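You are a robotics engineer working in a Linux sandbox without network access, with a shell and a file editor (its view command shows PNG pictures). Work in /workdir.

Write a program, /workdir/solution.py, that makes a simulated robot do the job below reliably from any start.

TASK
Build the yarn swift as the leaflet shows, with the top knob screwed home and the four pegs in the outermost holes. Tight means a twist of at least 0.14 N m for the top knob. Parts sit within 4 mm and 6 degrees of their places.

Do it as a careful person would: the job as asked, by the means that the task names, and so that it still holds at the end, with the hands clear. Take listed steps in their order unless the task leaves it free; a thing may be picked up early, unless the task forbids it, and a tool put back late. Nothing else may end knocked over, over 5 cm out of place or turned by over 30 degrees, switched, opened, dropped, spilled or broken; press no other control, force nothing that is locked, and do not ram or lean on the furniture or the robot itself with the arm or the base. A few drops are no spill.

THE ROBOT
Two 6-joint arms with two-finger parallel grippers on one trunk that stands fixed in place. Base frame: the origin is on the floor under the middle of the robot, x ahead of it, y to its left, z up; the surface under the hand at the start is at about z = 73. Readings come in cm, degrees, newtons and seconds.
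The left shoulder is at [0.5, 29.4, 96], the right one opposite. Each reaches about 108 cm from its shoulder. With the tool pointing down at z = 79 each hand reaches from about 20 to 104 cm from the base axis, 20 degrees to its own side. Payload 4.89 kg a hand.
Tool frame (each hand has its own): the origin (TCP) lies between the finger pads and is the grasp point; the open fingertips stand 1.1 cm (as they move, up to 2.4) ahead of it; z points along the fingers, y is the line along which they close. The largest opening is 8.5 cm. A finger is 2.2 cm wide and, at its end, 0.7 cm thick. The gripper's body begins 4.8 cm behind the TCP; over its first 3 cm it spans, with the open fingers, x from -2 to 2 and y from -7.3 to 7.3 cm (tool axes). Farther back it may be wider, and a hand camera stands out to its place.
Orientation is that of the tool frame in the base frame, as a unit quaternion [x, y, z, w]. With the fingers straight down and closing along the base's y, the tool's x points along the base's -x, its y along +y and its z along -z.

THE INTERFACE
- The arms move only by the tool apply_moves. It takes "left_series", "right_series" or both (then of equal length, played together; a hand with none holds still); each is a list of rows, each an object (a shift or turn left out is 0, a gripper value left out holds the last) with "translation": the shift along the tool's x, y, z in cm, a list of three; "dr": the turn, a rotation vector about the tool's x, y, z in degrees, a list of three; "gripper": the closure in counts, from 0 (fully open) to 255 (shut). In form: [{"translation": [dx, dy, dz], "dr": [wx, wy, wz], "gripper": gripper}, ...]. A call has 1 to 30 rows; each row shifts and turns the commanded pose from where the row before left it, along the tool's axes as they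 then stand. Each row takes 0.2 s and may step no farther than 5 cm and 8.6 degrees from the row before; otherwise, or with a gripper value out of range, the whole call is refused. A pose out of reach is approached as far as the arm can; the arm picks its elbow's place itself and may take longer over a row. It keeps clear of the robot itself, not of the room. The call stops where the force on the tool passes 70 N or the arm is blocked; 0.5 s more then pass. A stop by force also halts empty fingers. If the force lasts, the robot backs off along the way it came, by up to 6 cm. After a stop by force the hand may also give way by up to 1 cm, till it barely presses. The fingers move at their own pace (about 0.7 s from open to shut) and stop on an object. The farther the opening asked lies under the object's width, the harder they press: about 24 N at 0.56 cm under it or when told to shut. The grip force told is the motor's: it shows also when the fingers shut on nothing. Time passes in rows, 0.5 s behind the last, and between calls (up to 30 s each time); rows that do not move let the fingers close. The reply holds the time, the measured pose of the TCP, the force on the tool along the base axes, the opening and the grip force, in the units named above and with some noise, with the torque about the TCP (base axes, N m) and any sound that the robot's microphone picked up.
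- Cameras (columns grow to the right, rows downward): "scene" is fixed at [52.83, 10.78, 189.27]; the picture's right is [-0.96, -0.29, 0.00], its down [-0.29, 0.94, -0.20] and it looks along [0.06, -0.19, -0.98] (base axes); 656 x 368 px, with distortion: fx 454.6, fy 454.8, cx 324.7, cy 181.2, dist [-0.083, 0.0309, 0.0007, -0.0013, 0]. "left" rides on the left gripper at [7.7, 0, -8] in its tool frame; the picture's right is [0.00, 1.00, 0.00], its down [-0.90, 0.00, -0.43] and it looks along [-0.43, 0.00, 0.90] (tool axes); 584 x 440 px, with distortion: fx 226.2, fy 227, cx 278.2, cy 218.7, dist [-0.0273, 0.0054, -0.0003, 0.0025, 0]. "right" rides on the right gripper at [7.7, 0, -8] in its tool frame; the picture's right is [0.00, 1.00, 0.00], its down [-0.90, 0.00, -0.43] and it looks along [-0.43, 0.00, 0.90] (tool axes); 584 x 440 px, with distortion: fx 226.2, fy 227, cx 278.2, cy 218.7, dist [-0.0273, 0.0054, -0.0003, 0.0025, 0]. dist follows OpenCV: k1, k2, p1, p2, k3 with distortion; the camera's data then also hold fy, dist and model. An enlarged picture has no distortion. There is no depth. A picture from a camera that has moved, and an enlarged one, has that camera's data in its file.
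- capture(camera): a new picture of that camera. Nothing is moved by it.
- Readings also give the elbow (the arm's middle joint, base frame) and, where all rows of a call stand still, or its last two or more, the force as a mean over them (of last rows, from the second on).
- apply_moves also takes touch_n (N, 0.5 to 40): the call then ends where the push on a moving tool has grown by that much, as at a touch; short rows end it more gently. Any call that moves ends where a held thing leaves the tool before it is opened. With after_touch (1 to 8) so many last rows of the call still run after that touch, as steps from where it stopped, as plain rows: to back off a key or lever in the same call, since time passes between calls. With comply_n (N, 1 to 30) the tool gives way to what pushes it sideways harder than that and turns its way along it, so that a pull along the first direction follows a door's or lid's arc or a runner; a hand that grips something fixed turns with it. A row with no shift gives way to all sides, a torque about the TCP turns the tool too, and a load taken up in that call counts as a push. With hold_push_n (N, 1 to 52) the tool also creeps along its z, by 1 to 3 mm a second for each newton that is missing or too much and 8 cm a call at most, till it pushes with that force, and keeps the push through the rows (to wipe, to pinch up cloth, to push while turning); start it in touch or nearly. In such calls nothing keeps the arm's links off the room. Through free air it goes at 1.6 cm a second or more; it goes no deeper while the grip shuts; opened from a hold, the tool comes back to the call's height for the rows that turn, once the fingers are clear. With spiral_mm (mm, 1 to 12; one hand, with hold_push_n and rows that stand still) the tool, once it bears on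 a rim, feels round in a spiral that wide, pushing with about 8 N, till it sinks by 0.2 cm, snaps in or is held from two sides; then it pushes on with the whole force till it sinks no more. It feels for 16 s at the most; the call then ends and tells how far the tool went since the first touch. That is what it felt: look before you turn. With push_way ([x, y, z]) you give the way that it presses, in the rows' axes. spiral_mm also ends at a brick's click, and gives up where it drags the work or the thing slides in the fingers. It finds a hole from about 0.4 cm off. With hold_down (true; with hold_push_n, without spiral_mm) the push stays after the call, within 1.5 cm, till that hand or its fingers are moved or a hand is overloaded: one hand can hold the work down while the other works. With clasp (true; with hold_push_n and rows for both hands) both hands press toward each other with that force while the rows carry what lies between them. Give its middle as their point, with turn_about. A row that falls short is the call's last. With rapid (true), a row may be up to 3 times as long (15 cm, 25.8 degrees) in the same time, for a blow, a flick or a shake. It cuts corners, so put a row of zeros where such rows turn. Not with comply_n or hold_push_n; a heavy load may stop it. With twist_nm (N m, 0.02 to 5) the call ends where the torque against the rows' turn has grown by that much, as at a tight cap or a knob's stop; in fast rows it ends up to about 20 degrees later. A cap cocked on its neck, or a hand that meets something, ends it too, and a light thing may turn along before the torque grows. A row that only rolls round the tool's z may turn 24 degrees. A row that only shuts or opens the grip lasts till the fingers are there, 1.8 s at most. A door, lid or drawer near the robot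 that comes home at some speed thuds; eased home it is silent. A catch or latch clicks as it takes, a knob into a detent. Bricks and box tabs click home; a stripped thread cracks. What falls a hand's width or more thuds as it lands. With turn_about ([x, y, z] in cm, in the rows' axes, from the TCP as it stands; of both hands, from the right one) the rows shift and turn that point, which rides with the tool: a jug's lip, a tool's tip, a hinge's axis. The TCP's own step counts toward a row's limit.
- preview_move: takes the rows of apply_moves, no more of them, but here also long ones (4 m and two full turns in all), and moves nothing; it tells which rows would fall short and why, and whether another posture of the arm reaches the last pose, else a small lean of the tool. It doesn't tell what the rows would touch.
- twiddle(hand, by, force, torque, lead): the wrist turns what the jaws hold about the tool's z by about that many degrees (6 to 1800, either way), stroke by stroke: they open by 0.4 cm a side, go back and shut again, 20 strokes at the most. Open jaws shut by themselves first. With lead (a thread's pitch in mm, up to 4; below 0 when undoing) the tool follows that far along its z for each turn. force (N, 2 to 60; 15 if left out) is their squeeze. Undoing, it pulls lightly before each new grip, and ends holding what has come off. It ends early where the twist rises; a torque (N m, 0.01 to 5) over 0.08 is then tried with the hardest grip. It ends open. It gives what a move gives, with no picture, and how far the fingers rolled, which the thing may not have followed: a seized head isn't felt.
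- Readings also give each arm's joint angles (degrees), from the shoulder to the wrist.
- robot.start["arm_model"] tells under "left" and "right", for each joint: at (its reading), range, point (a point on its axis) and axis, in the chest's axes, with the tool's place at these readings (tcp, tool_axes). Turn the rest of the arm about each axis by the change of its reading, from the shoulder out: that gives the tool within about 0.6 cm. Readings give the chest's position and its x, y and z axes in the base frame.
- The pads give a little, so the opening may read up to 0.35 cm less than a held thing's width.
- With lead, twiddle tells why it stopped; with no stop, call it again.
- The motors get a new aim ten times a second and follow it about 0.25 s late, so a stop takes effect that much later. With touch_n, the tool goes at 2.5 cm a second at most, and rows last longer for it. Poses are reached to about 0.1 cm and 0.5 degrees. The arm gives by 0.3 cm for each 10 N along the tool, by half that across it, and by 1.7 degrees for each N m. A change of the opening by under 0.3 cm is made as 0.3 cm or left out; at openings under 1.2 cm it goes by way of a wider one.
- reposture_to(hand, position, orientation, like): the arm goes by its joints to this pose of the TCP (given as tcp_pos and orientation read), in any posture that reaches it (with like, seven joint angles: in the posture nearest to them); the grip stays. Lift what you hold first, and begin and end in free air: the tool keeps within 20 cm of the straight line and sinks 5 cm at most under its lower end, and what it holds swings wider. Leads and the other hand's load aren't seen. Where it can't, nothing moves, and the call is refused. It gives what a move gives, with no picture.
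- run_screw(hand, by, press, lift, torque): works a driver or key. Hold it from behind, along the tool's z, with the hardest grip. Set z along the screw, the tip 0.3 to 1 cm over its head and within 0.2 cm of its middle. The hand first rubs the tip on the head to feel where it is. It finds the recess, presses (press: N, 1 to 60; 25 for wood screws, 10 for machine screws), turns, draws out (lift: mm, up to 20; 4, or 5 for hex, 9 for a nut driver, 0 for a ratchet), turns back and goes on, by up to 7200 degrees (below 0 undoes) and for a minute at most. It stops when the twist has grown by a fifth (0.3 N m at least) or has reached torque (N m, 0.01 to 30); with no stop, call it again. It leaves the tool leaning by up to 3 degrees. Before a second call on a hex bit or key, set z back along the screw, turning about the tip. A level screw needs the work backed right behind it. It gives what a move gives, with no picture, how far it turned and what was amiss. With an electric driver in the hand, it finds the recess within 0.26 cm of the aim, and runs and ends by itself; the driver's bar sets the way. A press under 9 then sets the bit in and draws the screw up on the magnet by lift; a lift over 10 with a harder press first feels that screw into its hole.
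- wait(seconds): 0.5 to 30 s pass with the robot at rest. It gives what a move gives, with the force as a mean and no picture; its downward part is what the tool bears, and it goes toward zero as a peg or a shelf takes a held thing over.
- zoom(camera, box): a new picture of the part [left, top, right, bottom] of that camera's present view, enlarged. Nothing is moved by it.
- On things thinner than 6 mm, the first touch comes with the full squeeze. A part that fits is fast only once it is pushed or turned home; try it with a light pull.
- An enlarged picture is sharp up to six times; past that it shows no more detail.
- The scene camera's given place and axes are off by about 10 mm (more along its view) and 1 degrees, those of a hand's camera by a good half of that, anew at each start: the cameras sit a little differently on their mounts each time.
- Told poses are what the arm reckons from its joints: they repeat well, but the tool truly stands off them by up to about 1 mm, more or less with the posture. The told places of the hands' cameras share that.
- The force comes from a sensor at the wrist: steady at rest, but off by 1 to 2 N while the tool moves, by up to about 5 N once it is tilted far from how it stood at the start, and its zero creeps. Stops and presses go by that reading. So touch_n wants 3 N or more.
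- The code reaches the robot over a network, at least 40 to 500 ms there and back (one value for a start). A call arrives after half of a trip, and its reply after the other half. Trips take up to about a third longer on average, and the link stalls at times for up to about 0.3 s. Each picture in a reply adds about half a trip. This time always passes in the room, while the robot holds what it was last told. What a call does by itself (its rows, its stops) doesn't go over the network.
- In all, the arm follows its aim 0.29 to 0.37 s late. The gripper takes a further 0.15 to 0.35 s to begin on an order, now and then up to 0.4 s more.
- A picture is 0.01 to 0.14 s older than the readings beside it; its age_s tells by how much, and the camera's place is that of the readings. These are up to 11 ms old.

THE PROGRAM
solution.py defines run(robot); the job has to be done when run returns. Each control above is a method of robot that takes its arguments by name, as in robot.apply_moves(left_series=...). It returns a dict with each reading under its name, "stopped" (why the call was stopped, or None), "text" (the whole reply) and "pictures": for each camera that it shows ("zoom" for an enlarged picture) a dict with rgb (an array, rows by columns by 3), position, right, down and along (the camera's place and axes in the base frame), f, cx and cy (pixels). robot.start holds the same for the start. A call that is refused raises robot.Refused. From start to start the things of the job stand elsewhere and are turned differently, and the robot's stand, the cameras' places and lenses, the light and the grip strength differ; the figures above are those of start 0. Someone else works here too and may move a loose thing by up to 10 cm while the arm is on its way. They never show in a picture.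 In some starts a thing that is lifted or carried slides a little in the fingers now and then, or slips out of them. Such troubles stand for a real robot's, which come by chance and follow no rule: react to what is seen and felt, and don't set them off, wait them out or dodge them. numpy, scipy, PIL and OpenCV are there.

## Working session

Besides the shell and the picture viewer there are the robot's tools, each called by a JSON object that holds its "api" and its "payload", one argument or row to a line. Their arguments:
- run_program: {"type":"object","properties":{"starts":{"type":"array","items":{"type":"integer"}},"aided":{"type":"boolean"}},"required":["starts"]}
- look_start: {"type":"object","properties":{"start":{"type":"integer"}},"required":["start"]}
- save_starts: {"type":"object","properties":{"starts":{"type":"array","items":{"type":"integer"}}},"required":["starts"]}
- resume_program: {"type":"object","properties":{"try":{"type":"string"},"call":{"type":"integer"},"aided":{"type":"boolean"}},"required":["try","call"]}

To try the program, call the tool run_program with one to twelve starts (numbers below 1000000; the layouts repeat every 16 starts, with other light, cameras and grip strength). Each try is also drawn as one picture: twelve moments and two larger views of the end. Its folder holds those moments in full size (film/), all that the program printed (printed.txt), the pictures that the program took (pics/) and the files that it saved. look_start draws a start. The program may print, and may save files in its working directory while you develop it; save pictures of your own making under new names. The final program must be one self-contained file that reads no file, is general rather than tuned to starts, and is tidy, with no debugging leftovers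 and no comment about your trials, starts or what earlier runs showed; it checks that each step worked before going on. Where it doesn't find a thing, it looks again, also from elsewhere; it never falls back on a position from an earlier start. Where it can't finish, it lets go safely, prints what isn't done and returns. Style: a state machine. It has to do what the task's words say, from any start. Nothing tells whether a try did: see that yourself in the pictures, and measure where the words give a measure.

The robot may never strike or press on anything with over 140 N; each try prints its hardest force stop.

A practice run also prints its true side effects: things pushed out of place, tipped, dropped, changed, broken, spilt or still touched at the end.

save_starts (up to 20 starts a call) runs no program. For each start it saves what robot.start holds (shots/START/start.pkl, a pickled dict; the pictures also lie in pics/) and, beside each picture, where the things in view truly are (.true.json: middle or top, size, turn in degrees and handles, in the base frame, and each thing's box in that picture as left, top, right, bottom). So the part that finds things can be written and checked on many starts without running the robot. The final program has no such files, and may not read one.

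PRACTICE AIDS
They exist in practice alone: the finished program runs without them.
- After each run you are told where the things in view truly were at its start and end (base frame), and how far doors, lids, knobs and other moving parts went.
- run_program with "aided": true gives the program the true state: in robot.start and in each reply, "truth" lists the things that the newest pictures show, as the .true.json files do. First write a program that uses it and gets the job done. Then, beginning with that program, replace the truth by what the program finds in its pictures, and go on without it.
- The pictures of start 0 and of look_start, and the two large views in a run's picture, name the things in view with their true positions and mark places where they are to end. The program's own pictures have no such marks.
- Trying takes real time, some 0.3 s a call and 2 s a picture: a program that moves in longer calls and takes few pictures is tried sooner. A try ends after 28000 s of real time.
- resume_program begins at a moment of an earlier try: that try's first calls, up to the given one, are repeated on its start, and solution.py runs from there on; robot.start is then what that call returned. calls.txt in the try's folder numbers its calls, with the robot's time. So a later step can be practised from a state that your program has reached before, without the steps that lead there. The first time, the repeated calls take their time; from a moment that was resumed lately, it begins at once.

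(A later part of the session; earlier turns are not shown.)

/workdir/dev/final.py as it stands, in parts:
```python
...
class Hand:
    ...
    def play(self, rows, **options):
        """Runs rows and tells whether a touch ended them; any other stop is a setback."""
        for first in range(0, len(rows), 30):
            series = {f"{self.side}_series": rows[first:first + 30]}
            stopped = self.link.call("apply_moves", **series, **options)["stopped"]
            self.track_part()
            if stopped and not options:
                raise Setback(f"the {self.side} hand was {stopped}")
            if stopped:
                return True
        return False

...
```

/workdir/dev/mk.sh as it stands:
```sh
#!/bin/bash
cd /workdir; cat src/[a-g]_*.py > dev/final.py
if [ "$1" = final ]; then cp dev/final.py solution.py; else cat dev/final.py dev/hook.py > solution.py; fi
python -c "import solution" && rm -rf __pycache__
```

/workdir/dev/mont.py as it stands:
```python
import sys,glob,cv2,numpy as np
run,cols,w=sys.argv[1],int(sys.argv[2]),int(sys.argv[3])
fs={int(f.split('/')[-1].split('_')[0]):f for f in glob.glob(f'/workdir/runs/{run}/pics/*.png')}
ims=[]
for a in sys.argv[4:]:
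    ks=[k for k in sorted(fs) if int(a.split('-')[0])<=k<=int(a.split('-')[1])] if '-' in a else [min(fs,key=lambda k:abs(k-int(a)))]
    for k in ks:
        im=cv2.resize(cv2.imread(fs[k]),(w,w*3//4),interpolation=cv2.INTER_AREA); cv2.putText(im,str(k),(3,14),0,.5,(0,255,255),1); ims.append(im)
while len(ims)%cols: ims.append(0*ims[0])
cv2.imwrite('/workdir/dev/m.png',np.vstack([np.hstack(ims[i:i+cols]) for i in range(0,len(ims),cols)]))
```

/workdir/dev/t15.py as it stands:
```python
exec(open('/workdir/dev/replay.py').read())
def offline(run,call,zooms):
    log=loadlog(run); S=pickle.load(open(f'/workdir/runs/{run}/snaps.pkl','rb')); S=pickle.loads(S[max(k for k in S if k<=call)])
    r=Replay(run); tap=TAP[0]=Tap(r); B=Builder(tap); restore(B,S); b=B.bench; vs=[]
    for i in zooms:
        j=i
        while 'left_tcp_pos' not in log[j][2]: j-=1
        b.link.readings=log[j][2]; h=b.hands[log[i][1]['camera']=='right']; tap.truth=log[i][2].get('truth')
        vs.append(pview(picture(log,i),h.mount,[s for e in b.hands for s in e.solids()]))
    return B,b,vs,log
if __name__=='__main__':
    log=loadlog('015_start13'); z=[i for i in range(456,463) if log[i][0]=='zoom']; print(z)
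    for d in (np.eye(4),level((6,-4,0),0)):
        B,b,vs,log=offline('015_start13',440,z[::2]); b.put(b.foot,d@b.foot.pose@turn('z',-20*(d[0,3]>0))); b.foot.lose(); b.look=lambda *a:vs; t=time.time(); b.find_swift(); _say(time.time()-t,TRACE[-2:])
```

View /workdir/dev/m.png

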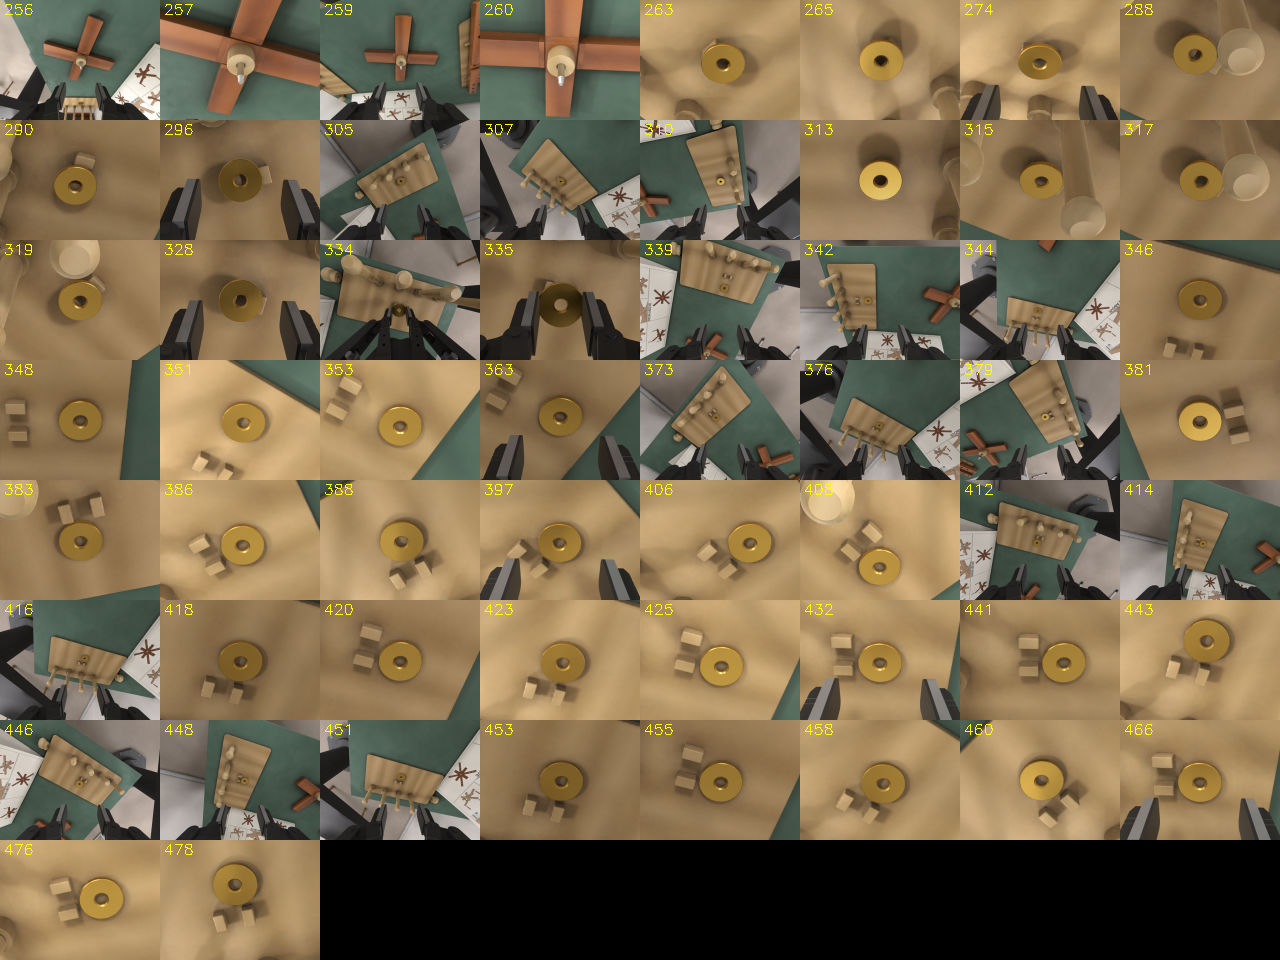

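```bash
cd /workdir && mv dev/mont.py dev/pm.py; grep -n "mont" dev/*.py dev/*.sh | cut -c1-220 | head -20; ls dev/__pycache__; cat dev/replay.py | head -5; cat dev/sv.py
```

```text
dev/sv.py:1:# sv.py run cols width call call ... : montage of logged zooms
dev/t1.py:14:        if s==0 and side=='left': mont([overlay(v,[(FOOT,T)]) for v in views[:4]],'/workdir/dev/m.png',2,584,440)
dev/t12.py:11:mont(ims,'/workdir/dev/m.png',4,490,370)
dev/t14.py:14:mont(ims,'/workdir/dev/m.png',3,440,440)
dev/t2.py:19:mont(ims,'/workdir/dev/m.png',3,520,392)
dev/t5.py:33:mont(ims,'/workdir/dev/m.png',3,500,285)
dev/t6.py:5:mont(ims,'/workdir/dev/m.png',3,656,368)
dev/t7.py:4:mont([ims[i] for i in (6,7,8,10,11,18,19,20,22,23,12,13,14,16,17)],'/workdir/dev/m.png',5,390,294)
dev/t8.py:7:mont(ims,'/workdir/dev/m.png',4,490,275)
dev/vt.py:4:from mont import mont
import sys,glob,pickle,os
exec(open('/workdir/dev/vt.py').read())
for f in sorted(glob.glob('/workdir/src/[d-g]_*.py'))+['/workdir/dev/hook.py']: exec(compile(open(f).read(),f,'exec'))
class EndOfLog(Exception): pass
def unpack(r):
# sv.py run cols width call call ... : montage of logged zooms
import sys
args=sys.argv[1:]
exec(open('/workdir/dev/replay.py').read())
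log=loadlog(args[0]); cols,w=int(args[1]),int(args[2]); ims=[]
for a in args[3:]:
    i=int(a)
    while log[i][0]!='zoom': i-=1
    im=picture(log,i)['rgb'][...,::-1]; im=cv2.resize(im,(w,int(w*im.shape[0]/im.shape[1])),interpolation=cv2.INTER_AREA); cv2.putText(im,str(i),(4,16),0,.55,(0,255,255),1); ims.append(im)
h=max(i.shape[0] for i in ims); ims=[np.pad(i,((0,h-i.shape[0]),(0,0),(0,0))) for i in ims]
while len(ims)%cols: ims.append(0*ims[0])
cv2.imwrite('/workdir/dev/m.png',np.vstack([np.hstack(ims[i:i+cols]) for i in range(0,len(ims),cols)]))ls: cannot access 'dev/__pycache__': No such file or directory
```

```bash
cd /workdir && python dev/pm.py 035_start168 3 426 263 265 274 290 296 328 335 363 397 && sed -n 236,300p runs/035_start168/calls.txt | tr '\n' ';' | sed 's/apply_moves/a/g; s/ s / /g'
```

```text
236 569.5 a;237 571.9 a;238 573.4 a;239 574.9 a;240 576.5 a;241 578.0 a;242 580.0 a;243 596.2 a;244 600.2 a;245 600.4 zoom;246 605.1 a;247 605.4 zoom;248 618.7 a;249 622.8 a;250 627.7 a;251 629.2 a;252 629.5 zoom;253 631.2 a;254 632.8 a;255 635.1 a;256 636.7 a;257 638.8 a;258 640.9 a;259 643.0 a;260 646.2 a;261 646.5 zoom;262 651.4 a;263 651.6 zoom;264 658.7 a;265 659.8 a;266 660.1 zoom;267 663.3 a;268 663.6 zoom;269 667.2 a;270 667.5 zoom;271 680.4 a;272 680.6 zoom;273 684.5 a;274 684.7 zoom;275 698.5 a;276 702.7 a;277 707.5 a;278 709.1 a;279 710.6 a;280 712.1 a;281 713.7 a;282 713.9 zoom;283 715.7 a;284 718.2 a;285 719.8 a;286 721.7 a;287 724.3 a;288 724.5 zoom;289 724.9 zoom;290 727.1 a;291 729.4 a;292 732.4 a;293 732.6 zoom;294 737.5 a;295 737.8 zoom;296 741.7 a;297 741.9 zoom;298 745.2 a;299 745.4 zoom;300 749.3 a;
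```

View /workdir/dev/m.png

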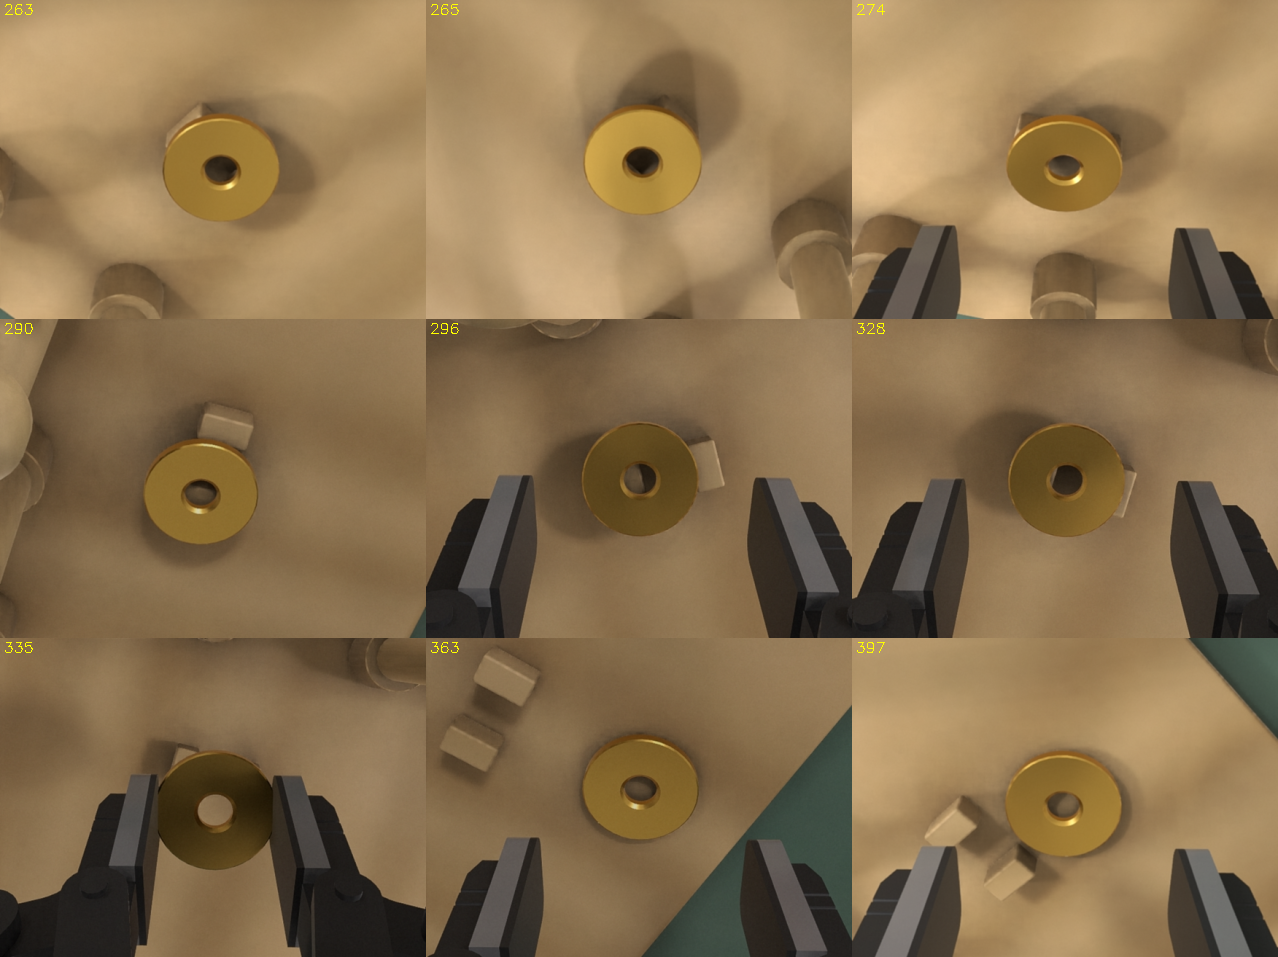

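```bash
cd /workdir && cat > dev/mont.py <<'EOF'
import cv2,numpy as np
def mont(ims,path,cols,w,h):
    ims=[cv2.resize(np.asarray(i)[...,::-1],(w,h),interpolation=cv2.INTER_AREA) for i in ims]
    while len(ims)%cols: ims.append(0*ims[0])
    cv2.imwrite(path,np.vstack([np.hstack(ims[i:i+cols]) for i in range(0,len(ims),cols)]))
EOF
python dev/t31.py; mkdir -p dev/keep && cp -r runs/035_start168/pics dev/keep/168 && cp -r runs/035_start161/pics dev/keep/161; dev/mk.sh; echo UNTIL=3 >> solution.py; cat dev/vt.py | head -30; grep -h "took washer" runs/03[23]*/trace.txt | cut -c12-
```

```text
plain 9.87809968949064 ('right', array([90., 40.,  0.]))
68 [[56.0, -6.0, 73.0]] [0. 0. 0.]
134 [[55.0, -7.0, 74.0], [57.0, -6.0, 74.0], [60.0, -5.0, 74.0], [63.0, -10.0, 74.0], [64.0, -9.0, 74.0], [65.0, -7.0, 74.0], [68.0, -7.0, 74.0], [71.0, -6.0, 74.0]] [76. 76. 76.]
96 [-140. -130.  130.  140.]
left 0 (array([], dtype=float64), array([], dtype=int64))
right 20 (array([-140., -130.,  140.]), array([7, 6, 7]))
-140.0 [ 64. 144.] 53
  st 4.6 body-table -3.98 link-table -4.9 slack -4.89 poss True
  st 4.6 body-table -3.98 link-table -5.3 slack -5.28 poss True
  st 4.6 body-table -3.98 link-table 3.7 slack -5.30 poss True
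  st 4.6 body-table -3.98 link-table -3.8 slack -3.98 poss True
140.0 [ 64. 144.] 50
  st 4.6 body-table -0.29 link-table 3.7 slack -5.30 poss True
  st 4.6 body-table -0.29 link-table 3.7 slack -5.84 poss True
  st 4.6 body-table -0.29 link-table 3.7 slack -0.29 poss True
  st 4.6 body-table -0.29 link-table 3.7 slack -1.85 poss True
-130.0 [ 54. 154.] 57
  st 3.2 body-table -1.64 link-table -0.0 slack -1.64 poss True
  st 3.2 body-table -1.64 link-table -0.5 slack -1.64 poss True
  st 3.2 body-table -1.64 link-table 7.0 slack -2.07 poss True
  st 3.2 body-table -1.64 link-table 1.2 slack -1.64 poss True
None inf
import pickle, glob, sys, time
sys.path.insert(0,'/workdir/dev')
for f in sorted(glob.glob('/workdir/src/[a-c]_*.py')): exec(compile(open(f).read(),f,'exec'))
from mont import mont
def load(s):
    d=pickle.load(open(f'/workdir/runs/009_start{s}/data.pkl','rb'))
    for e in d['log']: e['pic']['rgb']=cv2.imdecode(e['png'],1)
    return d
def tpose(t,shape):
    return level(np.array(t['centre'])-UP*t['size'][2]/2,t['yaw'])
def overlay(view,items,things=(),scale=1):
    im=cv2.resize(view.rgb[:,:,::-1],None,fx=scale,fy=scale,interpolation=cv2.INTER_CUBIC).copy()
    for shape,pose in items:
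        idx=visible_edges(shape,pose,view,things)
        for p in view.project(apply(pose,shape.fine.point[idx]))[0]:
            cv2.circle(im,tuple(int(round(((v+.5)*scale-.5)*16)) for v in p),14,(255,255,0),-1,cv2.LINE_AA,4)
    return im
def mstr(M): return np.round(M[:3,3],2),np.round(Rotation.from_matrix(M[:3,:3]).as_rotvec(degrees=True),2)
np.set_printoptions(suppress=True,precision=2,linewidth=170)
import json
def rpic(run,n):
    f=glob.glob(f'/workdir/runs/{run}/pics/{n:03d}_*.png')[0]; p=json.load(open(f[:-3]+'json')); p['rgb']=cv2.imread(f)[:,:,::-1]; return p
NOM=frame((7.7,0,-8),np.array([[0,1,0],[-.9022,0,-.4313],[-.4313,0,.9022]]).T)
try: M=pickle.load(open('/workdir/dev/mounts.pkl','rb'))
except: pass
def start_pics(s):
    d=pickle.load(open(f'/workdir/shots/{s}/start.pkl','rb')); out={}
    for k,p in d['pictures'].items():
        K=np.array([[p['f'],0,p['cx']],[0,p.get('fy',p['f']),p['cy']],[0,0,1]]); K2=K.copy(); K2[1,1]=p['f']
        q=dict(p); q['rgb']=cv2.undistort(p['rgb'],K,np.array(p['dist']),None,K2); out[k]=q
  took washer left ang [14.78 -11.72 -1.15] w3.05
  took washer left ang [105.26 -11.71 -0.56] w3.20
  took washer left ang [14.90 -11.15 -1.21] w3.08
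  took washer left ang [14.96 -12.13 -1.54] w3.12
  took washer left ang [60.03 -12.67 -0.37] w3.18
  took washer left ang [14.95 -9.00 -2.41] w3.04
  took washer left ang [59.90 -11.51 1.87] w3.19
  took washer left ang [105.24 -12.26 -0.41] w3.18
  took washer left ang [60.22 -11.82 0.22] w3.20
  took washer left ang [105.05 -11.68 1.47] w3.20
  took washer left ang [59.90 -12.25 0.83] w3.19
  took washer left ang [59.97 -12.01 -1.29] w3.20
  took washer left ang [15.19 -11.99 -0.49] w3.04
  took washer left ang [105.08 -11.91 0.27] w3.18
  took washer left ang [14.95 -11.75 -0.43] w3.12
  took washer left ang [14.99 -11.80 -0.77] w3.12
  took washer left ang [60.02 -11.78 -0.89] w3.18
  took washer left ang [-0.31 -8.15 -0.48] w3.03
  took washer left ang [15.11 -12.04 -0.84] w3.04
  took washer left ang [59.78 -12.16 0.50] w3.20
  took washer left ang [105.22 -11.07 0.50] w3.19
  took washer left ang [59.79 -11.49 1.44] w3.19
  took washer left ang [15.31 -9.40 -1.05] w3.15
  took washer left ang [45.01 -10.17 -0.26] w3.08
  took washer left ang [165.05 -0.05 1.27] w3.16
  took washer left ang [60.07 -12.60 -1.61] w3.20
```

{"api": "run_program", "payload": {
  "starts": [168],
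  "aided": true
}}

```text
start 168: the program ran to its end; ended at 817 s after 365 calls; force stops 0; side effects: none; picture: runs/036_start168/film.png
truly, at the start (base frame, cm): swift foot middle [75.3, -1.8, 76.8], turned -152.0 degrees; cross foot middle [48.3, -21.7, 74.9], turned -45.0 degrees; spacer middle [33.6, -28.7, 74.6], turned 139.0 degrees; brass washer middle [43.1, -24.0, 74.9], turned -135.0 degrees; swift arm middle [96.1, 15.8, 75.5], turned -30.0 degrees; swift arm middle [99.4, 21.5, 75.5], turned -30.0 degrees; yarn peg middle [31.8, -20.5, 79.7], turned -135.0 degrees; yarn peg middle [36.1, -24.7, 79.7], turned -135.0 degrees; yarn peg middle [40.3, -29.0, 79.7], turned -135.0 degrees; yarn peg middle [44.5, -33.2, 79.7], turned -135.0 degrees; top knob middle [54.9, -41.1, 74.8], turned 29.0 degrees; parts board middle [44.2, -25.8, 74.3], turned -135.0 degrees; leaflet middle [81.7, -29.8, 86.3], turned -140.0 degrees
truly, at the end (base frame, cm): swift foot middle [72.5, 7.9, 76.8], turned -143.0 degrees; cross foot middle [72.5, 7.8, 74.1], turned -53.0 degrees; spacer middle [72.5, 7.8, 76.3], turned 37.0 degrees; brass washer middle [72.5, 7.9, 77.6], turned -109.0 degrees; swift arm middle [96.1, 15.8, 75.5], turned -30.0 degrees; swift arm middle [99.4, 21.5, 75.5], turned -30.0 degrees; yarn peg middle [31.8, -20.5, 79.7], turned -135.0 degrees; yarn peg middle [36.1, -24.7, 79.7], turned -135.0 degrees; yarn peg middle [40.3, -29.0, 79.7], turned -135.0 degrees; yarn peg middle [44.5, -33.2, 79.7], turned -135.0 degrees; top knob middle [54.9, -41.1, 74.8], turned 29.0 degrees; parts board middle [97.8, 18.7, 73.8], turned -120.0 degrees
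Setback in site: the foot is not where it was.
Setback in place: the spacer slipped out of the fingers.
Setback in place: the spacer did not go home.
Setback in place: the spacer did not go home.
t 816 calls 366 cpu 125
```

```bash
cd /workdir && awk '$1>=105' runs/036_start168/trace.txt | grep -v "refit foot q0.[678]" | sed -E 's/  */ /g' | cut -c1-150 | sed -n 1,90p; grep -h -A1 "took washer" runs/03[23]*/trace.txt | grep hold | cut -c12- | sed -E 's/ at \[[^]]*\]//' | head -30
```

```text
 116 315 apply r z79.37 F[-0.5, -0.2, 0.5] w5.64 
 121 322 ! refit: the foot is not where it was
 121 322 ! take: the foot is not where it was
 121 322 ! site: the foot is not where it was
 121 322 > Setback in site: the foot is not where it was.
 121 322 RECOVER foot -> CHOOSE
 131 352 ident swift foot q0.67 at [83.03 2.06 76.88] y29 l0.3 E[-0.17 0.06 0.08] tl0 dy0.8; left 0
 131 352 SEARCH foot -> CHOOSE
 143 388 apply l z79.39 F[-0.6, 0.4, -0.3] w5.64 
 150 400 apply l z76.00 F[-0.5, 0.1, -0.7] w5.64 
 155 408 took foot left ang [27.77 0.17 0.19] w4.01
 157 415 apply l z76.22 F[-0.2, 0.0, -2.5] w4.01 
 158 416 apply l z76.05 F[-0.3, 0.4, -2.2] w4.01 
 164 428 > The foot stands ready.
 164 428 SITE foot -> CHOOSE
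 168 437 refit cross q0.68 at [48.38 -21.82 74.98] y135 l0.7 E[0.08 -0.12 0.08] tl0 dy-0.5
 171 449 apply l z80.24 F[-0.6, 0.1, -0.7] w5.43 
 173 451 refit cross q0.67 at [48.40 -21.84 74.99] y134 l0.5 E[0.10 -0.14 0.09] tl0 dy-0.6
 178 460 apply l z76.74 F[0.0, 0.0, -1.2] w5.43 
 183 469 took cross left ang [134.35 -0.52 0.65] w4.01
 186 471 hold cross q0.80 at [48.46 -21.79 78.97] y134 l0.6 E[0.16 -0.09 0.07] tl0 dy-0.9 in [4.45 0.07 2.55]
 186 471 PICK cross foot -> PLACE
 189 477 hold cross q0.80 at [73.16 8.04 84.73] y128 l0.3 E[0.16 -0.06 0.13] tl0 dy-0.1 in [4.48 0.05 2.50]
 191 477 hold cross q0.79 at [73.15 8.04 84.73] y128 l0.3 E[0.15 -0.06 0.13] tl0 dy-0.1 in [4.48 0.04 2.50]
 194 481 hold cross q0.80 at [73.30 8.05 82.38] y127 l0.1 E[0.10 -0.05 0.18] tl0 dy-0.6 in [4.47 0.00 2.50]
 195 489 apply l z75.90 F[-0.8, 0.0, -1.1] w4.01 stopped in row 28 (left hand): the force
 197 493 PLACE cross foot -> CHECK
 203 501 offset cross [-0.03 -0.05 -0.02] l0.2 y0.1 at [73.37 8.09 74.20] y127 l0.3 E[0.17 -0.01 0.10] tl0 dy-0.6
 203 501 > The cross foot is on.
 203 501 CHECK cross foot -> CHOOSE
 207 513 refit spacer q0.76 at [33.70 -28.83 74.77] y-14 l20.1 E[0.10 -0.13 0.17] tl20
 210 526 apply l z79.93 F[-0.5, -0.1, -0.9] w5.04 
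 215 532 refit spacer q0.61 at [33.69 -28.84 74.81] y-14 l19.3 E[0.09 -0.14 0.21] tl20
 220 541 apply l z76.61 F[-0.1, 0.1, -0.4] w5.04 
 225 549 took spacer left ang [43.07 0.23 0.28] w3.36
 228 552 hold spacer q0.64 at [33.52 -28.97 78.59] y43 l21.2 E[-0.08 -0.27 0.09] tl20 in [0.21 0.05 2.88]
 228 552 PICK spacer -> PLACE
 229 557 apply l z93.04 F[-0.1, -0.1, -1.7] w0.00 stopped in row 19 (left hand): the held 
 230 560 ! place: the spacer slipped out of the fingers
 230 560 > Setback in place: the spacer slipped out of the fingers.
 230 560 RECOVER spacer -> CHOOSE
 241 588 ident spacer q0.41 at [62.47 -0.76 74.38] y19 l26.7 E[-0.03 0.04 -0.22] tl90; left 0
 241 588 SEARCH spacer -> CHOOSE
 246 608 refit spacer q0.66 at [62.60 -0.94 74.74] y-47 l91.7 E[0.10 -0.14 0.14] tl90
 250 626 apply l z79.55 F[0.3, -0.7, -1.5] w5.11 
 255 632 refit spacer q0.59 at [62.64 -0.86 74.80] y-40 l89.0 E[0.14 -0.06 0.20] tl90
 260 642 apply l z76.29 F[0.1, -0.6, -2.1] w5.11 
 264 649 took spacer left ang [-132.99 41.83 -14.65] w3.25
 267 651 hold spacer q0.76 at [62.37 -0.85 78.36] y-36 l91.8 E[0.07 -0.05 -0.24] tl90 in [0.43 -0.04 3.10]
 267 651 PICK spacer -> PLACE
 270 657 hold spacer q0.77 at [73.42 8.15 84.79] y-143 l0.3 E[0.32 0.05 0.19] tl2 in [0.34 -0.06 3.17]
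 273 660 hold spacer q0.79 at [73.01 8.03 85.01] y-142 l0.3 E[0.31 0.03 0.21] tl3 in [0.35 -0.06 3.14]
 275 660 hold spacer q0.80 at [72.96 8.04 85.02] y-142 l0.4 E[0.26 0.04 0.22] tl3 in [0.37 -0.02 3.11]
 278 664 hold spacer q0.79 at [72.96 7.95 82.63] y-142 l0.4 E[0.26 -0.05 0.13] tl2 in [0.38 -0.09 3.10]
 279 666 apply l z83.01 F[-1.5, 1.1, 2.3] w3.25 stopped in row 6 (left hand): the force 
 280 668 apply l z82.99 F[-1.5, 1.4, 2.5] w3.25 stopped in row 4 (left hand): the force 
 281 670 apply l z82.87 F[-1.5, 1.2, 1.2] w3.25 stopped in row 5 (left hand): the force 
 282 672 ! place: the spacer did not go home
 282 672 > Setback in place: the spacer did not go home.
 282 672 RECOVER spacer -> CHOOSE
 285 674 hold spacer q0.67 at [73.22 8.40 85.02] y-143 l0.3 E[0.52 0.40 0.02] tl8 in [0.12 0.07 3.48]
 287 674 hold spacer q0.65 at [73.20 8.37 85.03] y-143 l0.3 E[0.50 0.37 0.03] tl8 in [0.14 0.05 3.44]
 290 678 hold spacer q0.65 at [73.35 8.27 82.64] y-143 l0.4 E[0.55 0.37 -0.06] tl8 in [0.10 0.07 3.49]
 291 682 apply l z80.84 F[-1.2, 1.2, 1.2] w3.25 stopped in row 13 (left hand): the force
 292 684 apply l z80.77 F[-1.6, 1.7, 1.1] w3.25 stopped in row 4 (left hand): the force 
 293 685 apply l z80.66 F[-1.5, 1.5, 1.4] w3.25 stopped in row 5 (left hand): the force 
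 294 688 ! place: the spacer did not go home
 294 688 > Setback in place: the spacer did not go home.
 294 688 RECOVER spacer -> CHOOSE
 297 690 hold spacer q0.70 at [72.93 8.02 85.07] y-144 l0.4 E[0.33 0.22 0.07] tl6 in [0.19 0.10 3.22]
 300 693 hold spacer q0.70 at [72.65 7.71 85.08] y-144 l0.4 E[0.35 0.21 0.08] tl6 in [0.15 0.09 3.23]
 302 693 hold spacer q0.70 at [72.65 7.71 85.08] y-144 l0.4 E[0.35 0.21 0.08] tl6 in [0.15 0.09 3.23]
 305 696 hold spacer q0.67 at [72.59 7.38 82.63] y-144 l0.2 E[0.39 -0.02 0.03] tl5 in [0.25 -0.15 3.16]
 308 699 hold spacer q0.71 at [72.74 7.69 82.73] y-144 l0.4 E[0.34 -0.01 0.03] tl5 in [0.27 -0.15 3.13]
 311 702 hold spacer q0.70 at [72.57 7.75 82.66] y-144 l0.7 E[0.27 -0.15 0.06] tl6 in [0.34 -0.18 3.03]
 313 706 apply l z82.67 F[-0.6, 1.3, 1.3] w3.25 stopped in row 7 (left hand): the force 
 314 709 apply l z80.30 F[-1.6, 1.1, 0.7] w3.25 stopped in row 12 (left hand): the force
 315 712 apply l z77.62 F[-4.6, 1.4, 14.5] w3.25 
 317 718 PLACE spacer -> CHECK
 323 725 offset spacer [-0.03 -0.02 0.02] l1.1 y0.0 at [72.57 7.81 76.39] y-149 l1.2 E[0.17 0.01 0.09] tl0
 323 725 > The spacer is on.
 323 725 CHECK spacer -> CHOOSE
 327 746 refit washer q0.73 at [43.27 -24.15 75.05] y-1 l2.1 E[0.17 -0.15 0.15] tl0
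 330 766 apply l z80.53 F[0.1, -0.2, -1.5] w4.85 
 332 768 refit washer q0.65 at [43.26 -24.14 75.10] y3 l0.4 E[0.16 -0.14 0.20] tl0
 337 777 apply l z77.09 F[0.1, -0.3, -1.5] w4.85 
 341 784 took washer left ang [14.78 -11.38 -1.19] w3.12
 344 786 hold washer q0.72 at [43.15 -24.18 79.00] y15 l1.0 E[-0.05 -0.18 0.10] tl0 in [-0.10 0.01 2.32]
 344 786 PICK washer -> PLACE
 347 792 hold washer q0.74 at [72.42 7.71 83.60] y36 l2.8 E[-0.08 -0.19 -0.00] tl1 in [-0.18 0.01 2.45]
  hold washer q0.74 y15 l1.2 in [-0.04 0.06 2.26]
  hold washer q0.74 y105 l0.9 in [-0.10 -0.01 2.45]
  hold washer q0.74 y15 l1.1 in [-0.05 0.05 2.36]
  hold washer q0.69 y15 l2.0 in [-0.02 -0.02 2.40]
  hold washer q0.79 y60 l1.1 in [0.15 -0.02 2.30]
  hold washer q0.72 y15 l2.5 in [-0.22 -0.06 2.44]
  hold washer q0.75 y60 l1.6 in [0.06 -0.01 2.33]
  hold washer q0.76 y105 l0.8 in [-0.05 0.06 2.33]
  hold washer q0.79 y60 l0.7 in [0.01 0.07 2.34]
  hold washer q0.77 y105 l1.4 in [-0.04 0.03 2.34]
  hold washer q0.78 y60 l1.1 in [0.07 0.02 2.29]
  hold washer q0.75 y60 l1.3 in [0.06 -0.02 2.36]
  hold washer q0.79 y15 l0.5 E[-0.00 0.03 -0.02] tl1 in [0.03 -0.02 2.33]
  hold washer q0.77 y105 l0.3 E[-0.00 -0.15 -0.11] tl0 in [-0.01 0.00 2.31]
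  hold washer q0.78 y15 l0.9 E[0.05 0.03 -0.08] tl0 in [0.02 0.01 2.35]
  hold washer q0.73 y15 l1.3 E[-0.19 -0.09 -0.11] tl0 in [-0.05 0.03 2.44]
  hold washer q0.77 y-0 l1.4 E[-0.10 -0.08 -0.17] tl0 in [-0.22 0.01 2.49]
  hold washer q0.75 y15 l1.4 E[-0.18 0.01 -0.18] tl0 in [-0.03 -0.00 2.56]
  hold washer q0.78 y60 l0.8 E[-0.02 -0.05 0.11] tl0 in [-0.00 0.08 2.24]
  hold washer q0.74 y105 l0.6 E[0.06 -0.08 -0.12] tl0 in [-0.04 0.05 2.35]
  hold washer q0.77 y60 l1.4 E[-0.02 -0.04 0.00] tl0 in [0.04 -0.01 2.22]
  hold washer q0.76 y15 l1.4 E[-0.03 -0.01 -0.08] tl0 in [-0.12 0.03 2.34]
  hold washer q0.73 y45 l1.5 E[-0.19 -0.14 -0.19] tl0 in [-0.16 0.00 2.59]
  hold washer q0.70 y165 l1.2 E[0.08 0.08 -0.11] tl0 in [-0.09 0.06 2.44]
  hold washer q0.75 y60 l1.5 E[0.04 -0.06 -0.07] tl0 in [0.07 0.04 2.37]
```

```bash
cd /workdir && sed -n 300,425p runs/035_start168/calls.txt | awk '{printf "%s:%s%.1f ", $1, substr($4,1,1), $2-p; p=$2}'; echo; python dev/pm.py 035_start168 4 320 363 381 397 406 418 432 441 453 466 476 478 376; for n in 363 397 432 466; do cat runs/035_start168/pics/${n}_zoom.json; echo; done; sed -n 1,75p dev/hook.py | cut -c1-200
```

```text
300:a749.3 301:z0.2 302:a10.6 303:a5.8 304:z0.2 305:a4.3 306:z0.2 307:a12.5 308:a1.6 309:a3.9 310:a5.0 311:a1.6 312:a1.5 313:a1.6 314:a1.5 315:z0.2 316:a2.3 317:a1.6 318:a1.5 319:a1.5 320:a5.0 321:a1.9 322:a1.2 323:a3.0 324:a3.0 325:z0.2 326:a4.9 327:z0.3 328:a7.0 329:a1.2 330:z0.2 331:a3.0 332:z0.3 333:a4.3 334:z0.2 335:a7.5 336:a6.0 337:z0.3 338:a4.3 339:z0.2 340:a6.6 341:a4.0 342:a4.8 343:a1.6 344:a1.5 345:a1.5 346:a1.6 347:z0.2 348:a1.8 349:a1.5 350:a1.5 351:a1.6 352:a4.4 353:a2.2 354:a2.5 355:a6.8 356:z0.2 357:a4.3 358:z0.3 359:a6.4 360:a3.6 361:z0.2 362:a4.5 363:z0.2 364:a4.3 365:z0.3 366:a3.2 367:z0.2 368:a4.3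 369:z0.2 370:a8.6 371:a6.0 372:z0.2 373:a4.3 374:z0.3 375:a7.6 376:a2.5 377:a5.0 378:a1.5 379:a1.6 380:z0.2 381:a1.8 382:a1.5 383:a1.6 384:a1.5 385:a4.4 386:a2.1 387:a2.8 388:a8.3 389:z0.3 390:a3.8 391:z0.3 392:a6.5 393:a3.8 394:z0.2 395:a4.9 396:z0.2 397:a4.3 398:z0.3 399:a2.9 400:z0.3 401:a4.3 402:z0.2 403:a11.9 404:a6.0 405:z0.3 406:a3.8 407:z0.3 408:a9.2 409:a5.6 410:a5.0 411:a1.5 412:a1.6 413:z0.2 414:a1.8 415:a1.5 416:a1.6 417:a1.5 418:a4.4 419:a2.3 420:a2.6 421:a9.9 422:z0.2 423:a4.3 424:z0.2 425:a6.4 
{"position": [39.34, -18.62, 87.58], "right": [0.2617, 0.9639, -0.0499], "down": [0.867, -0.2121, 0.4509], "along": [0.424, -0.1612, -0.8912], "f": 831.2, "cx": 271.3, "cy": 179.4, "age_s": 0.106}
{"position": [46.19, -15.82, 87.71], "right": [0.9995, -0.0006, -0.0306], "down": [0.0127, -0.9023, 0.4309], "along": [-0.0277, -0.4311, -0.9019], "f": 816.1, "cx": 291.7, "cy": 200.3, "age_s": 0.078}
{"position": [42.64, -17.75, 87.76], "right": [0.7042, 0.7094, -0.0296], "down": [0.6496, -0.6269, 0.4301], "along": [0.2866, -0.3222, -0.9022], "f": 821.4, "cx": 293.7, "cy": 198.3, "age_s": 0.104}
{"position": [44.04, -16.58, 87.72], "right": [0.7083, 0.705, -0.0355], "down": [0.6497, -0.6314, 0.4234], "along": [0.2762, -0.323, -0.9053], "f": 820.9, "cx": 290.0, "cy": 196.4, "age_s": 0.078}


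# ---- DEV HOOK
import pickle, time, traceback
TRACE=[]; TAP=[None]
def _pack(r):
    r=dict(r)
    if r.get('pictures'): r['pictures']={k:dict(p,rgb=cv2.imencode('.png',np.ascontiguousarray(p['rgb']))[1]) for k,p in r['pictures'].items()}
    return r
class Tap:
    def __init__(s,robot):
        s.robot=robot; s.start=robot.start; s.Refused=robot.Refused; s.log=[('start',{},_pack(robot.start))]; s.truth=robot.start.get('truth'); s.t=0
    def __getattr__(s,name):
        def call(**k):
            try: r=getattr(s.robot,name)(**k)
            except s.robot.Refused as e: s.log.append((name,k,{'refused':str(e)})); raise
            s.log.append((name,k,_pack(r))); s.t=r.get('t',s.t)
            if r.get('pictures'): s.truth=r.get('truth')
            if r.get('stopped') or 'touch_n' in k or name=='twiddle':
                h=k.get('hand') or ('left' if 'left_series' in k else 'right')
                T('   %s %s z%.2f F%s w%.2f %s'%(name[:5],h[0],r[h+'_tcp_pos'][2],r[h+'_contact_force'],r[h+'_grip_width'],(r['stopped'] or '')[:40]))
            return r
        return call
def T(x): TRACE.append('%4d %5.0f %s'%(len(TAP[0].log)-1,TAP[0].t,x))
NAMES={FOOT:'swift foot',CROSS:'cross foot',SPACER:'spacer',WASHER:'brass washer',KNOB:'top knob',PEG:'yarn peg',LOWER_ARM:'swift arm',UPPER_ARM:'swift arm'}
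def _v(a): return '['+' '.join('%.2f'%x for x in a)+']'
def _err(shape,pose):
    if pose is None: return 'None'
    c=apply(pose,UP*(3.6 if shape is FOOT else .9 if shape is CROSS else shape.height/2)); out='at %s y%.0f l%.1f'%(_v(c),heading(pose),lean(pose))
    ts=[t for t in TAP[0].truth or [] if t['name']==NAMES[shape.upright]]
    if ts:
        t=min(ts,key=lambda t:norm(c-t['centre'])); out+=' E%s tl%d'%(_v(c-t['centre']),t['tilt'])
        if isinstance(shape,Bar): out+=' dy%.1f'%wrap(heading(pose)-t['yaw'],180)
    return out
def _wrap(cls,name,after):
    f=getattr(cls,name)
    def g(s,*a,**k):
        try: r=f(s,*a,**k)
        except Setback as e: T(' ! %s: %s'%(name,e)); raise
        x=after(s,r,*a,**k)
        if x: T(x)
        return r
    setattr(cls,name,g)
for _s in State:
    if _s is not State.DONE: _wrap(Builder,_s.value,lambda s,r,_s=_s:None if _s is State.CHOOSE else '%s %s -> %s'%(_s.name,s.part.name,r.name))
_wrap(Bench,'refit',lambda s,r,part,*a,**k:'  refit %s q%.2f %s'%(part.name[:6],r.quality,_err(part.shape,part.pose)))
_wrap(Bench,'refit_hold',lambda s,r,hand,*a,**k:'  hold %s q%.2f %s in %s'%(hand.part.name[:6],r.quality,_err(hand.part.shape,hand.part.pose),_v(hand.hold[:3,3])))
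LASTTIP=['']
_wrap(Bench,'refit_hold',lambda s,r,hand,*a,**k:LASTTIP.__setitem__(0,LASTTIP[0].split('|')[-1]+'|'+_v(hand.part.offset()[:3,3])) if hand.part.shape is PEG and hand.part.base.pose is not None else Non
_wrap(Bench,'identify',lambda s,r,hand,rough,*a:'  ident %s q%.2f %s; left %d'%(NAMES[rough.shape],rough.likeness,_err(rough.shape,rough.pose),len(s.missing())))
_wrap(Bench,'calibrate',lambda s,r,hand:'  calib %s %s %s'%(hand.side,_v(hand.mount[:3,3]),_v(Rotation.from_matrix(hand.mount[:3,:3]).as_rotvec(degrees=True))))
_wrap(Bench,'take',lambda s,r,g,*a:'  took %s %s ang %s w%.2f'%(g.part.name[:6],g.hand.side,_v(tool_angles(g.hand.pose)),g.hand.reading('grip_width')))
_wrap(Bench,'inspect',lambda s,r,hand,part:(lambda r:'  offset %s %s l%.1f y%.1f %s'%(part.name[:6],_v(r[:3,3]),lean(r),heading(r),_err(part.shape,part.pose)))(part.offset()))
_wrap(Room,'meeting',lambda s,r,g:'  meet %s %s ang %s -> q%d'%(g.side,_v(r[0][:3,3]),_v(tool_angles(r[0])),r[1].quarters))
_wrap(Builder,'once_square',lambda s,r,*a:'  drift %.1f'%-s.angle)
_wrap(Builder,'stick',lambda s,r:'  stick %s tip %s'%(r,LASTTIP[0]))
_wrap(Builder,'move_both',lambda s,r,*a:'   both F %s z %s'%(_v([h.reading('contact_force')[2] for h in s.bench.hands]),_v([h.pose[2,3] for h in s.bench.hands])))
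_wrap(Builder,'plan_tighten',lambda s,r:'  tighten %s %.1f helper %.1f'%(r[0].hand.side,r[0].cost,r[1].cost))
SNAPS={}; RESUME=None
SHAPES=dict(LEAFLET=LEAFLET,WALL=WALL,COLLAR=COLLAR)
def snap(B):
    b=B.bench; ix=lambda p:None if p is None else b.parts.index(p)
    return dict(parts=[{k:v for k,v in vars(p).items() if k not in('shape','base','seat','entry','name')}|{'q':p.shape.quarters} for p in b.parts],site=B.chosen_site,thin=1,
      hands=[(h.mount,h.calibrated,ix(h.part),h.hold) for h in b.hands],fixtures=[([k for k,v in SHAPES.items() if v is sh][0],P) for sh,P in b.fixtures],
      table=b.table,area=b.area,bare=b.bare,hand=B.hand and b.hands.index(B.hand),readings={k:v for k,v in b.link.readings.items() if k not in('pictures','text','truth','arm_model')},
      lens={k:(dict(p,rgb=None),p['rgb'].shape) for k,p in b.link.robot.start['pictures'].items()})
def restore(B,S):
    b=B.bench
    for p,d in zip(b.parts,S['parts']): vars(p).update(d); p.shape=rolled(p.shape,d.get('q',0))
    for p in b.parts[:2]*(not S.get('thin')):
        for k in ('pose','last_pose'):
            if getattr(p,k) is not None: setattr(p,k,shift(z=.2)@getattr(p,k))
    B.chosen_site=S.get('site',b.foot.pose if b.foot.placed else None)
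    for h,(m,c,i,hold) in zip(b.hands,S['hands']): h.mount,h.calibrated,h.part,h.hold=m,c,None if i is None else b.parts[i],hold
    b.fixtures=[(SHAPES[k],P) for k,P in S['fixtures']]; b.table,b.bare,b.area,b.searches=S['table'],S['bare'],S.get('area',cv2.dilate(S['table'].astype(np.uint8),np.ones((15,15),np.uint8))>0),1; B.ha
```

View /workdir/dev/m.png

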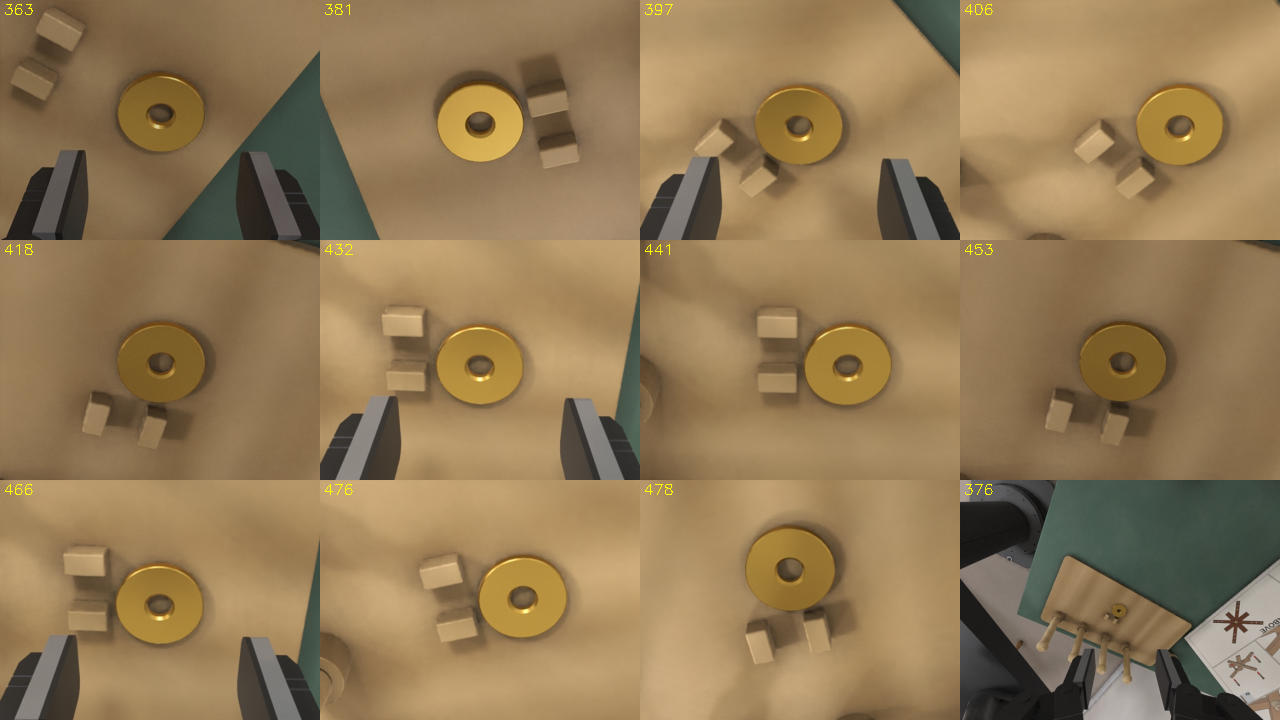

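```bash
cd /workdir && awk '$1>=268 && $1<=316' runs/036_start168/trace.txt | sed -E 's/  */ /g; s/ at \[[^]]*\]//' | cut -c1-110 | grep -v "apply"; grep calib runs/036_start168/trace.txt; python dev/sv.py 036_start168 3 426 277 278 290
```

```text
 270 657 hold spacer q0.77 y-143 l0.3 E[0.32 0.05 0.19] tl2 in [0.34 -0.06 3.17]
 270 657 refit foot q0.76 y37 l0.0 E[-0.08 -0.09 0.26] tl0 dy-0.3
 273 660 hold spacer q0.79 y-142 l0.3 E[0.31 0.03 0.21] tl3 in [0.35 -0.06 3.14]
 273 660 refit foot q0.74 y37 l0.0 E[-0.10 -0.09 0.27] tl0 dy-0.3
 275 660 hold spacer q0.80 y-142 l0.4 E[0.26 0.04 0.22] tl3 in [0.37 -0.02 3.11]
 275 660 refit foot q0.75 y37 l0.0 E[-0.10 -0.08 0.27] tl0 dy-0.3
 278 664 hold spacer q0.79 y-142 l0.4 E[0.26 -0.05 0.13] tl2 in [0.38 -0.09 3.10]
 278 664 refit foot q0.72 y37 l0.0 E[-0.13 -0.10 0.35] tl0 dy-0.4
 282 672 ! place: the spacer did not go home
 282 672 > Setback in place: the spacer did not go home.
 282 672 RECOVER spacer -> CHOOSE
 285 674 hold spacer q0.67 y-143 l0.3 E[0.52 0.40 0.02] tl8 in [0.12 0.07 3.48]
 285 674 refit foot q0.74 y37 l0.0 E[-0.08 -0.10 0.27] tl0 dy-0.3
 287 674 hold spacer q0.65 y-143 l0.3 E[0.50 0.37 0.03] tl8 in [0.14 0.05 3.44]
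 287 674 refit foot q0.74 y37 l0.0 E[-0.07 -0.10 0.27] tl0 dy-0.3
 290 678 hold spacer q0.65 y-143 l0.4 E[0.55 0.37 -0.06] tl8 in [0.10 0.07 3.49]
 290 678 refit foot q0.74 y37 l0.0 E[0.07 0.03 0.29] tl0 dy-0.4
 294 688 ! place: the spacer did not go home
 294 688 > Setback in place: the spacer did not go home.
 294 688 RECOVER spacer -> CHOOSE
 297 690 hold spacer q0.70 y-144 l0.4 E[0.33 0.22 0.07] tl6 in [0.19 0.10 3.22]
 297 690 refit foot q0.70 y37 l0.0 E[0.04 -0.02 0.31] tl0 dy-0.1
 300 693 hold spacer q0.70 y-144 l0.4 E[0.35 0.21 0.08] tl6 in [0.15 0.09 3.23]
 300 693 refit foot q0.76 y37 l0.0 E[-0.09 -0.12 0.28] tl0 dy-0.1
 302 693 hold spacer q0.70 y-144 l0.4 E[0.35 0.21 0.08] tl6 in [0.15 0.09 3.23]
 302 693 refit foot q0.75 y37 l0.0 E[-0.08 -0.12 0.27] tl0 dy-0.1
 305 696 hold spacer q0.67 y-144 l0.2 E[0.39 -0.02 0.03] tl5 in [0.25 -0.15 3.16]
 305 696 refit foot q0.71 y37 l0.0 E[0.10 -0.01 0.30] tl0 dy-0.2
 308 699 hold spacer q0.71 y-144 l0.4 E[0.34 -0.01 0.03] tl5 in [0.27 -0.15 3.13]
 308 699 refit foot q0.73 y37 l0.0 E[0.09 0.05 0.30] tl0 dy-0.2
 311 702 hold spacer q0.70 y-144 l0.7 E[0.27 -0.15 0.06] tl6 in [0.34 -0.18 3.03]
 311 702 refit foot q0.71 y37 l0.0 E[0.10 0.01 0.30] tl0 dy-0.1
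  34    84   calib left [0.03 0.56 -0.91] [-0.13 -0.24 -0.11]
  47   121   calib right [-0.48 0.12 -1.27] [-0.30 -0.07 -1.10]
```

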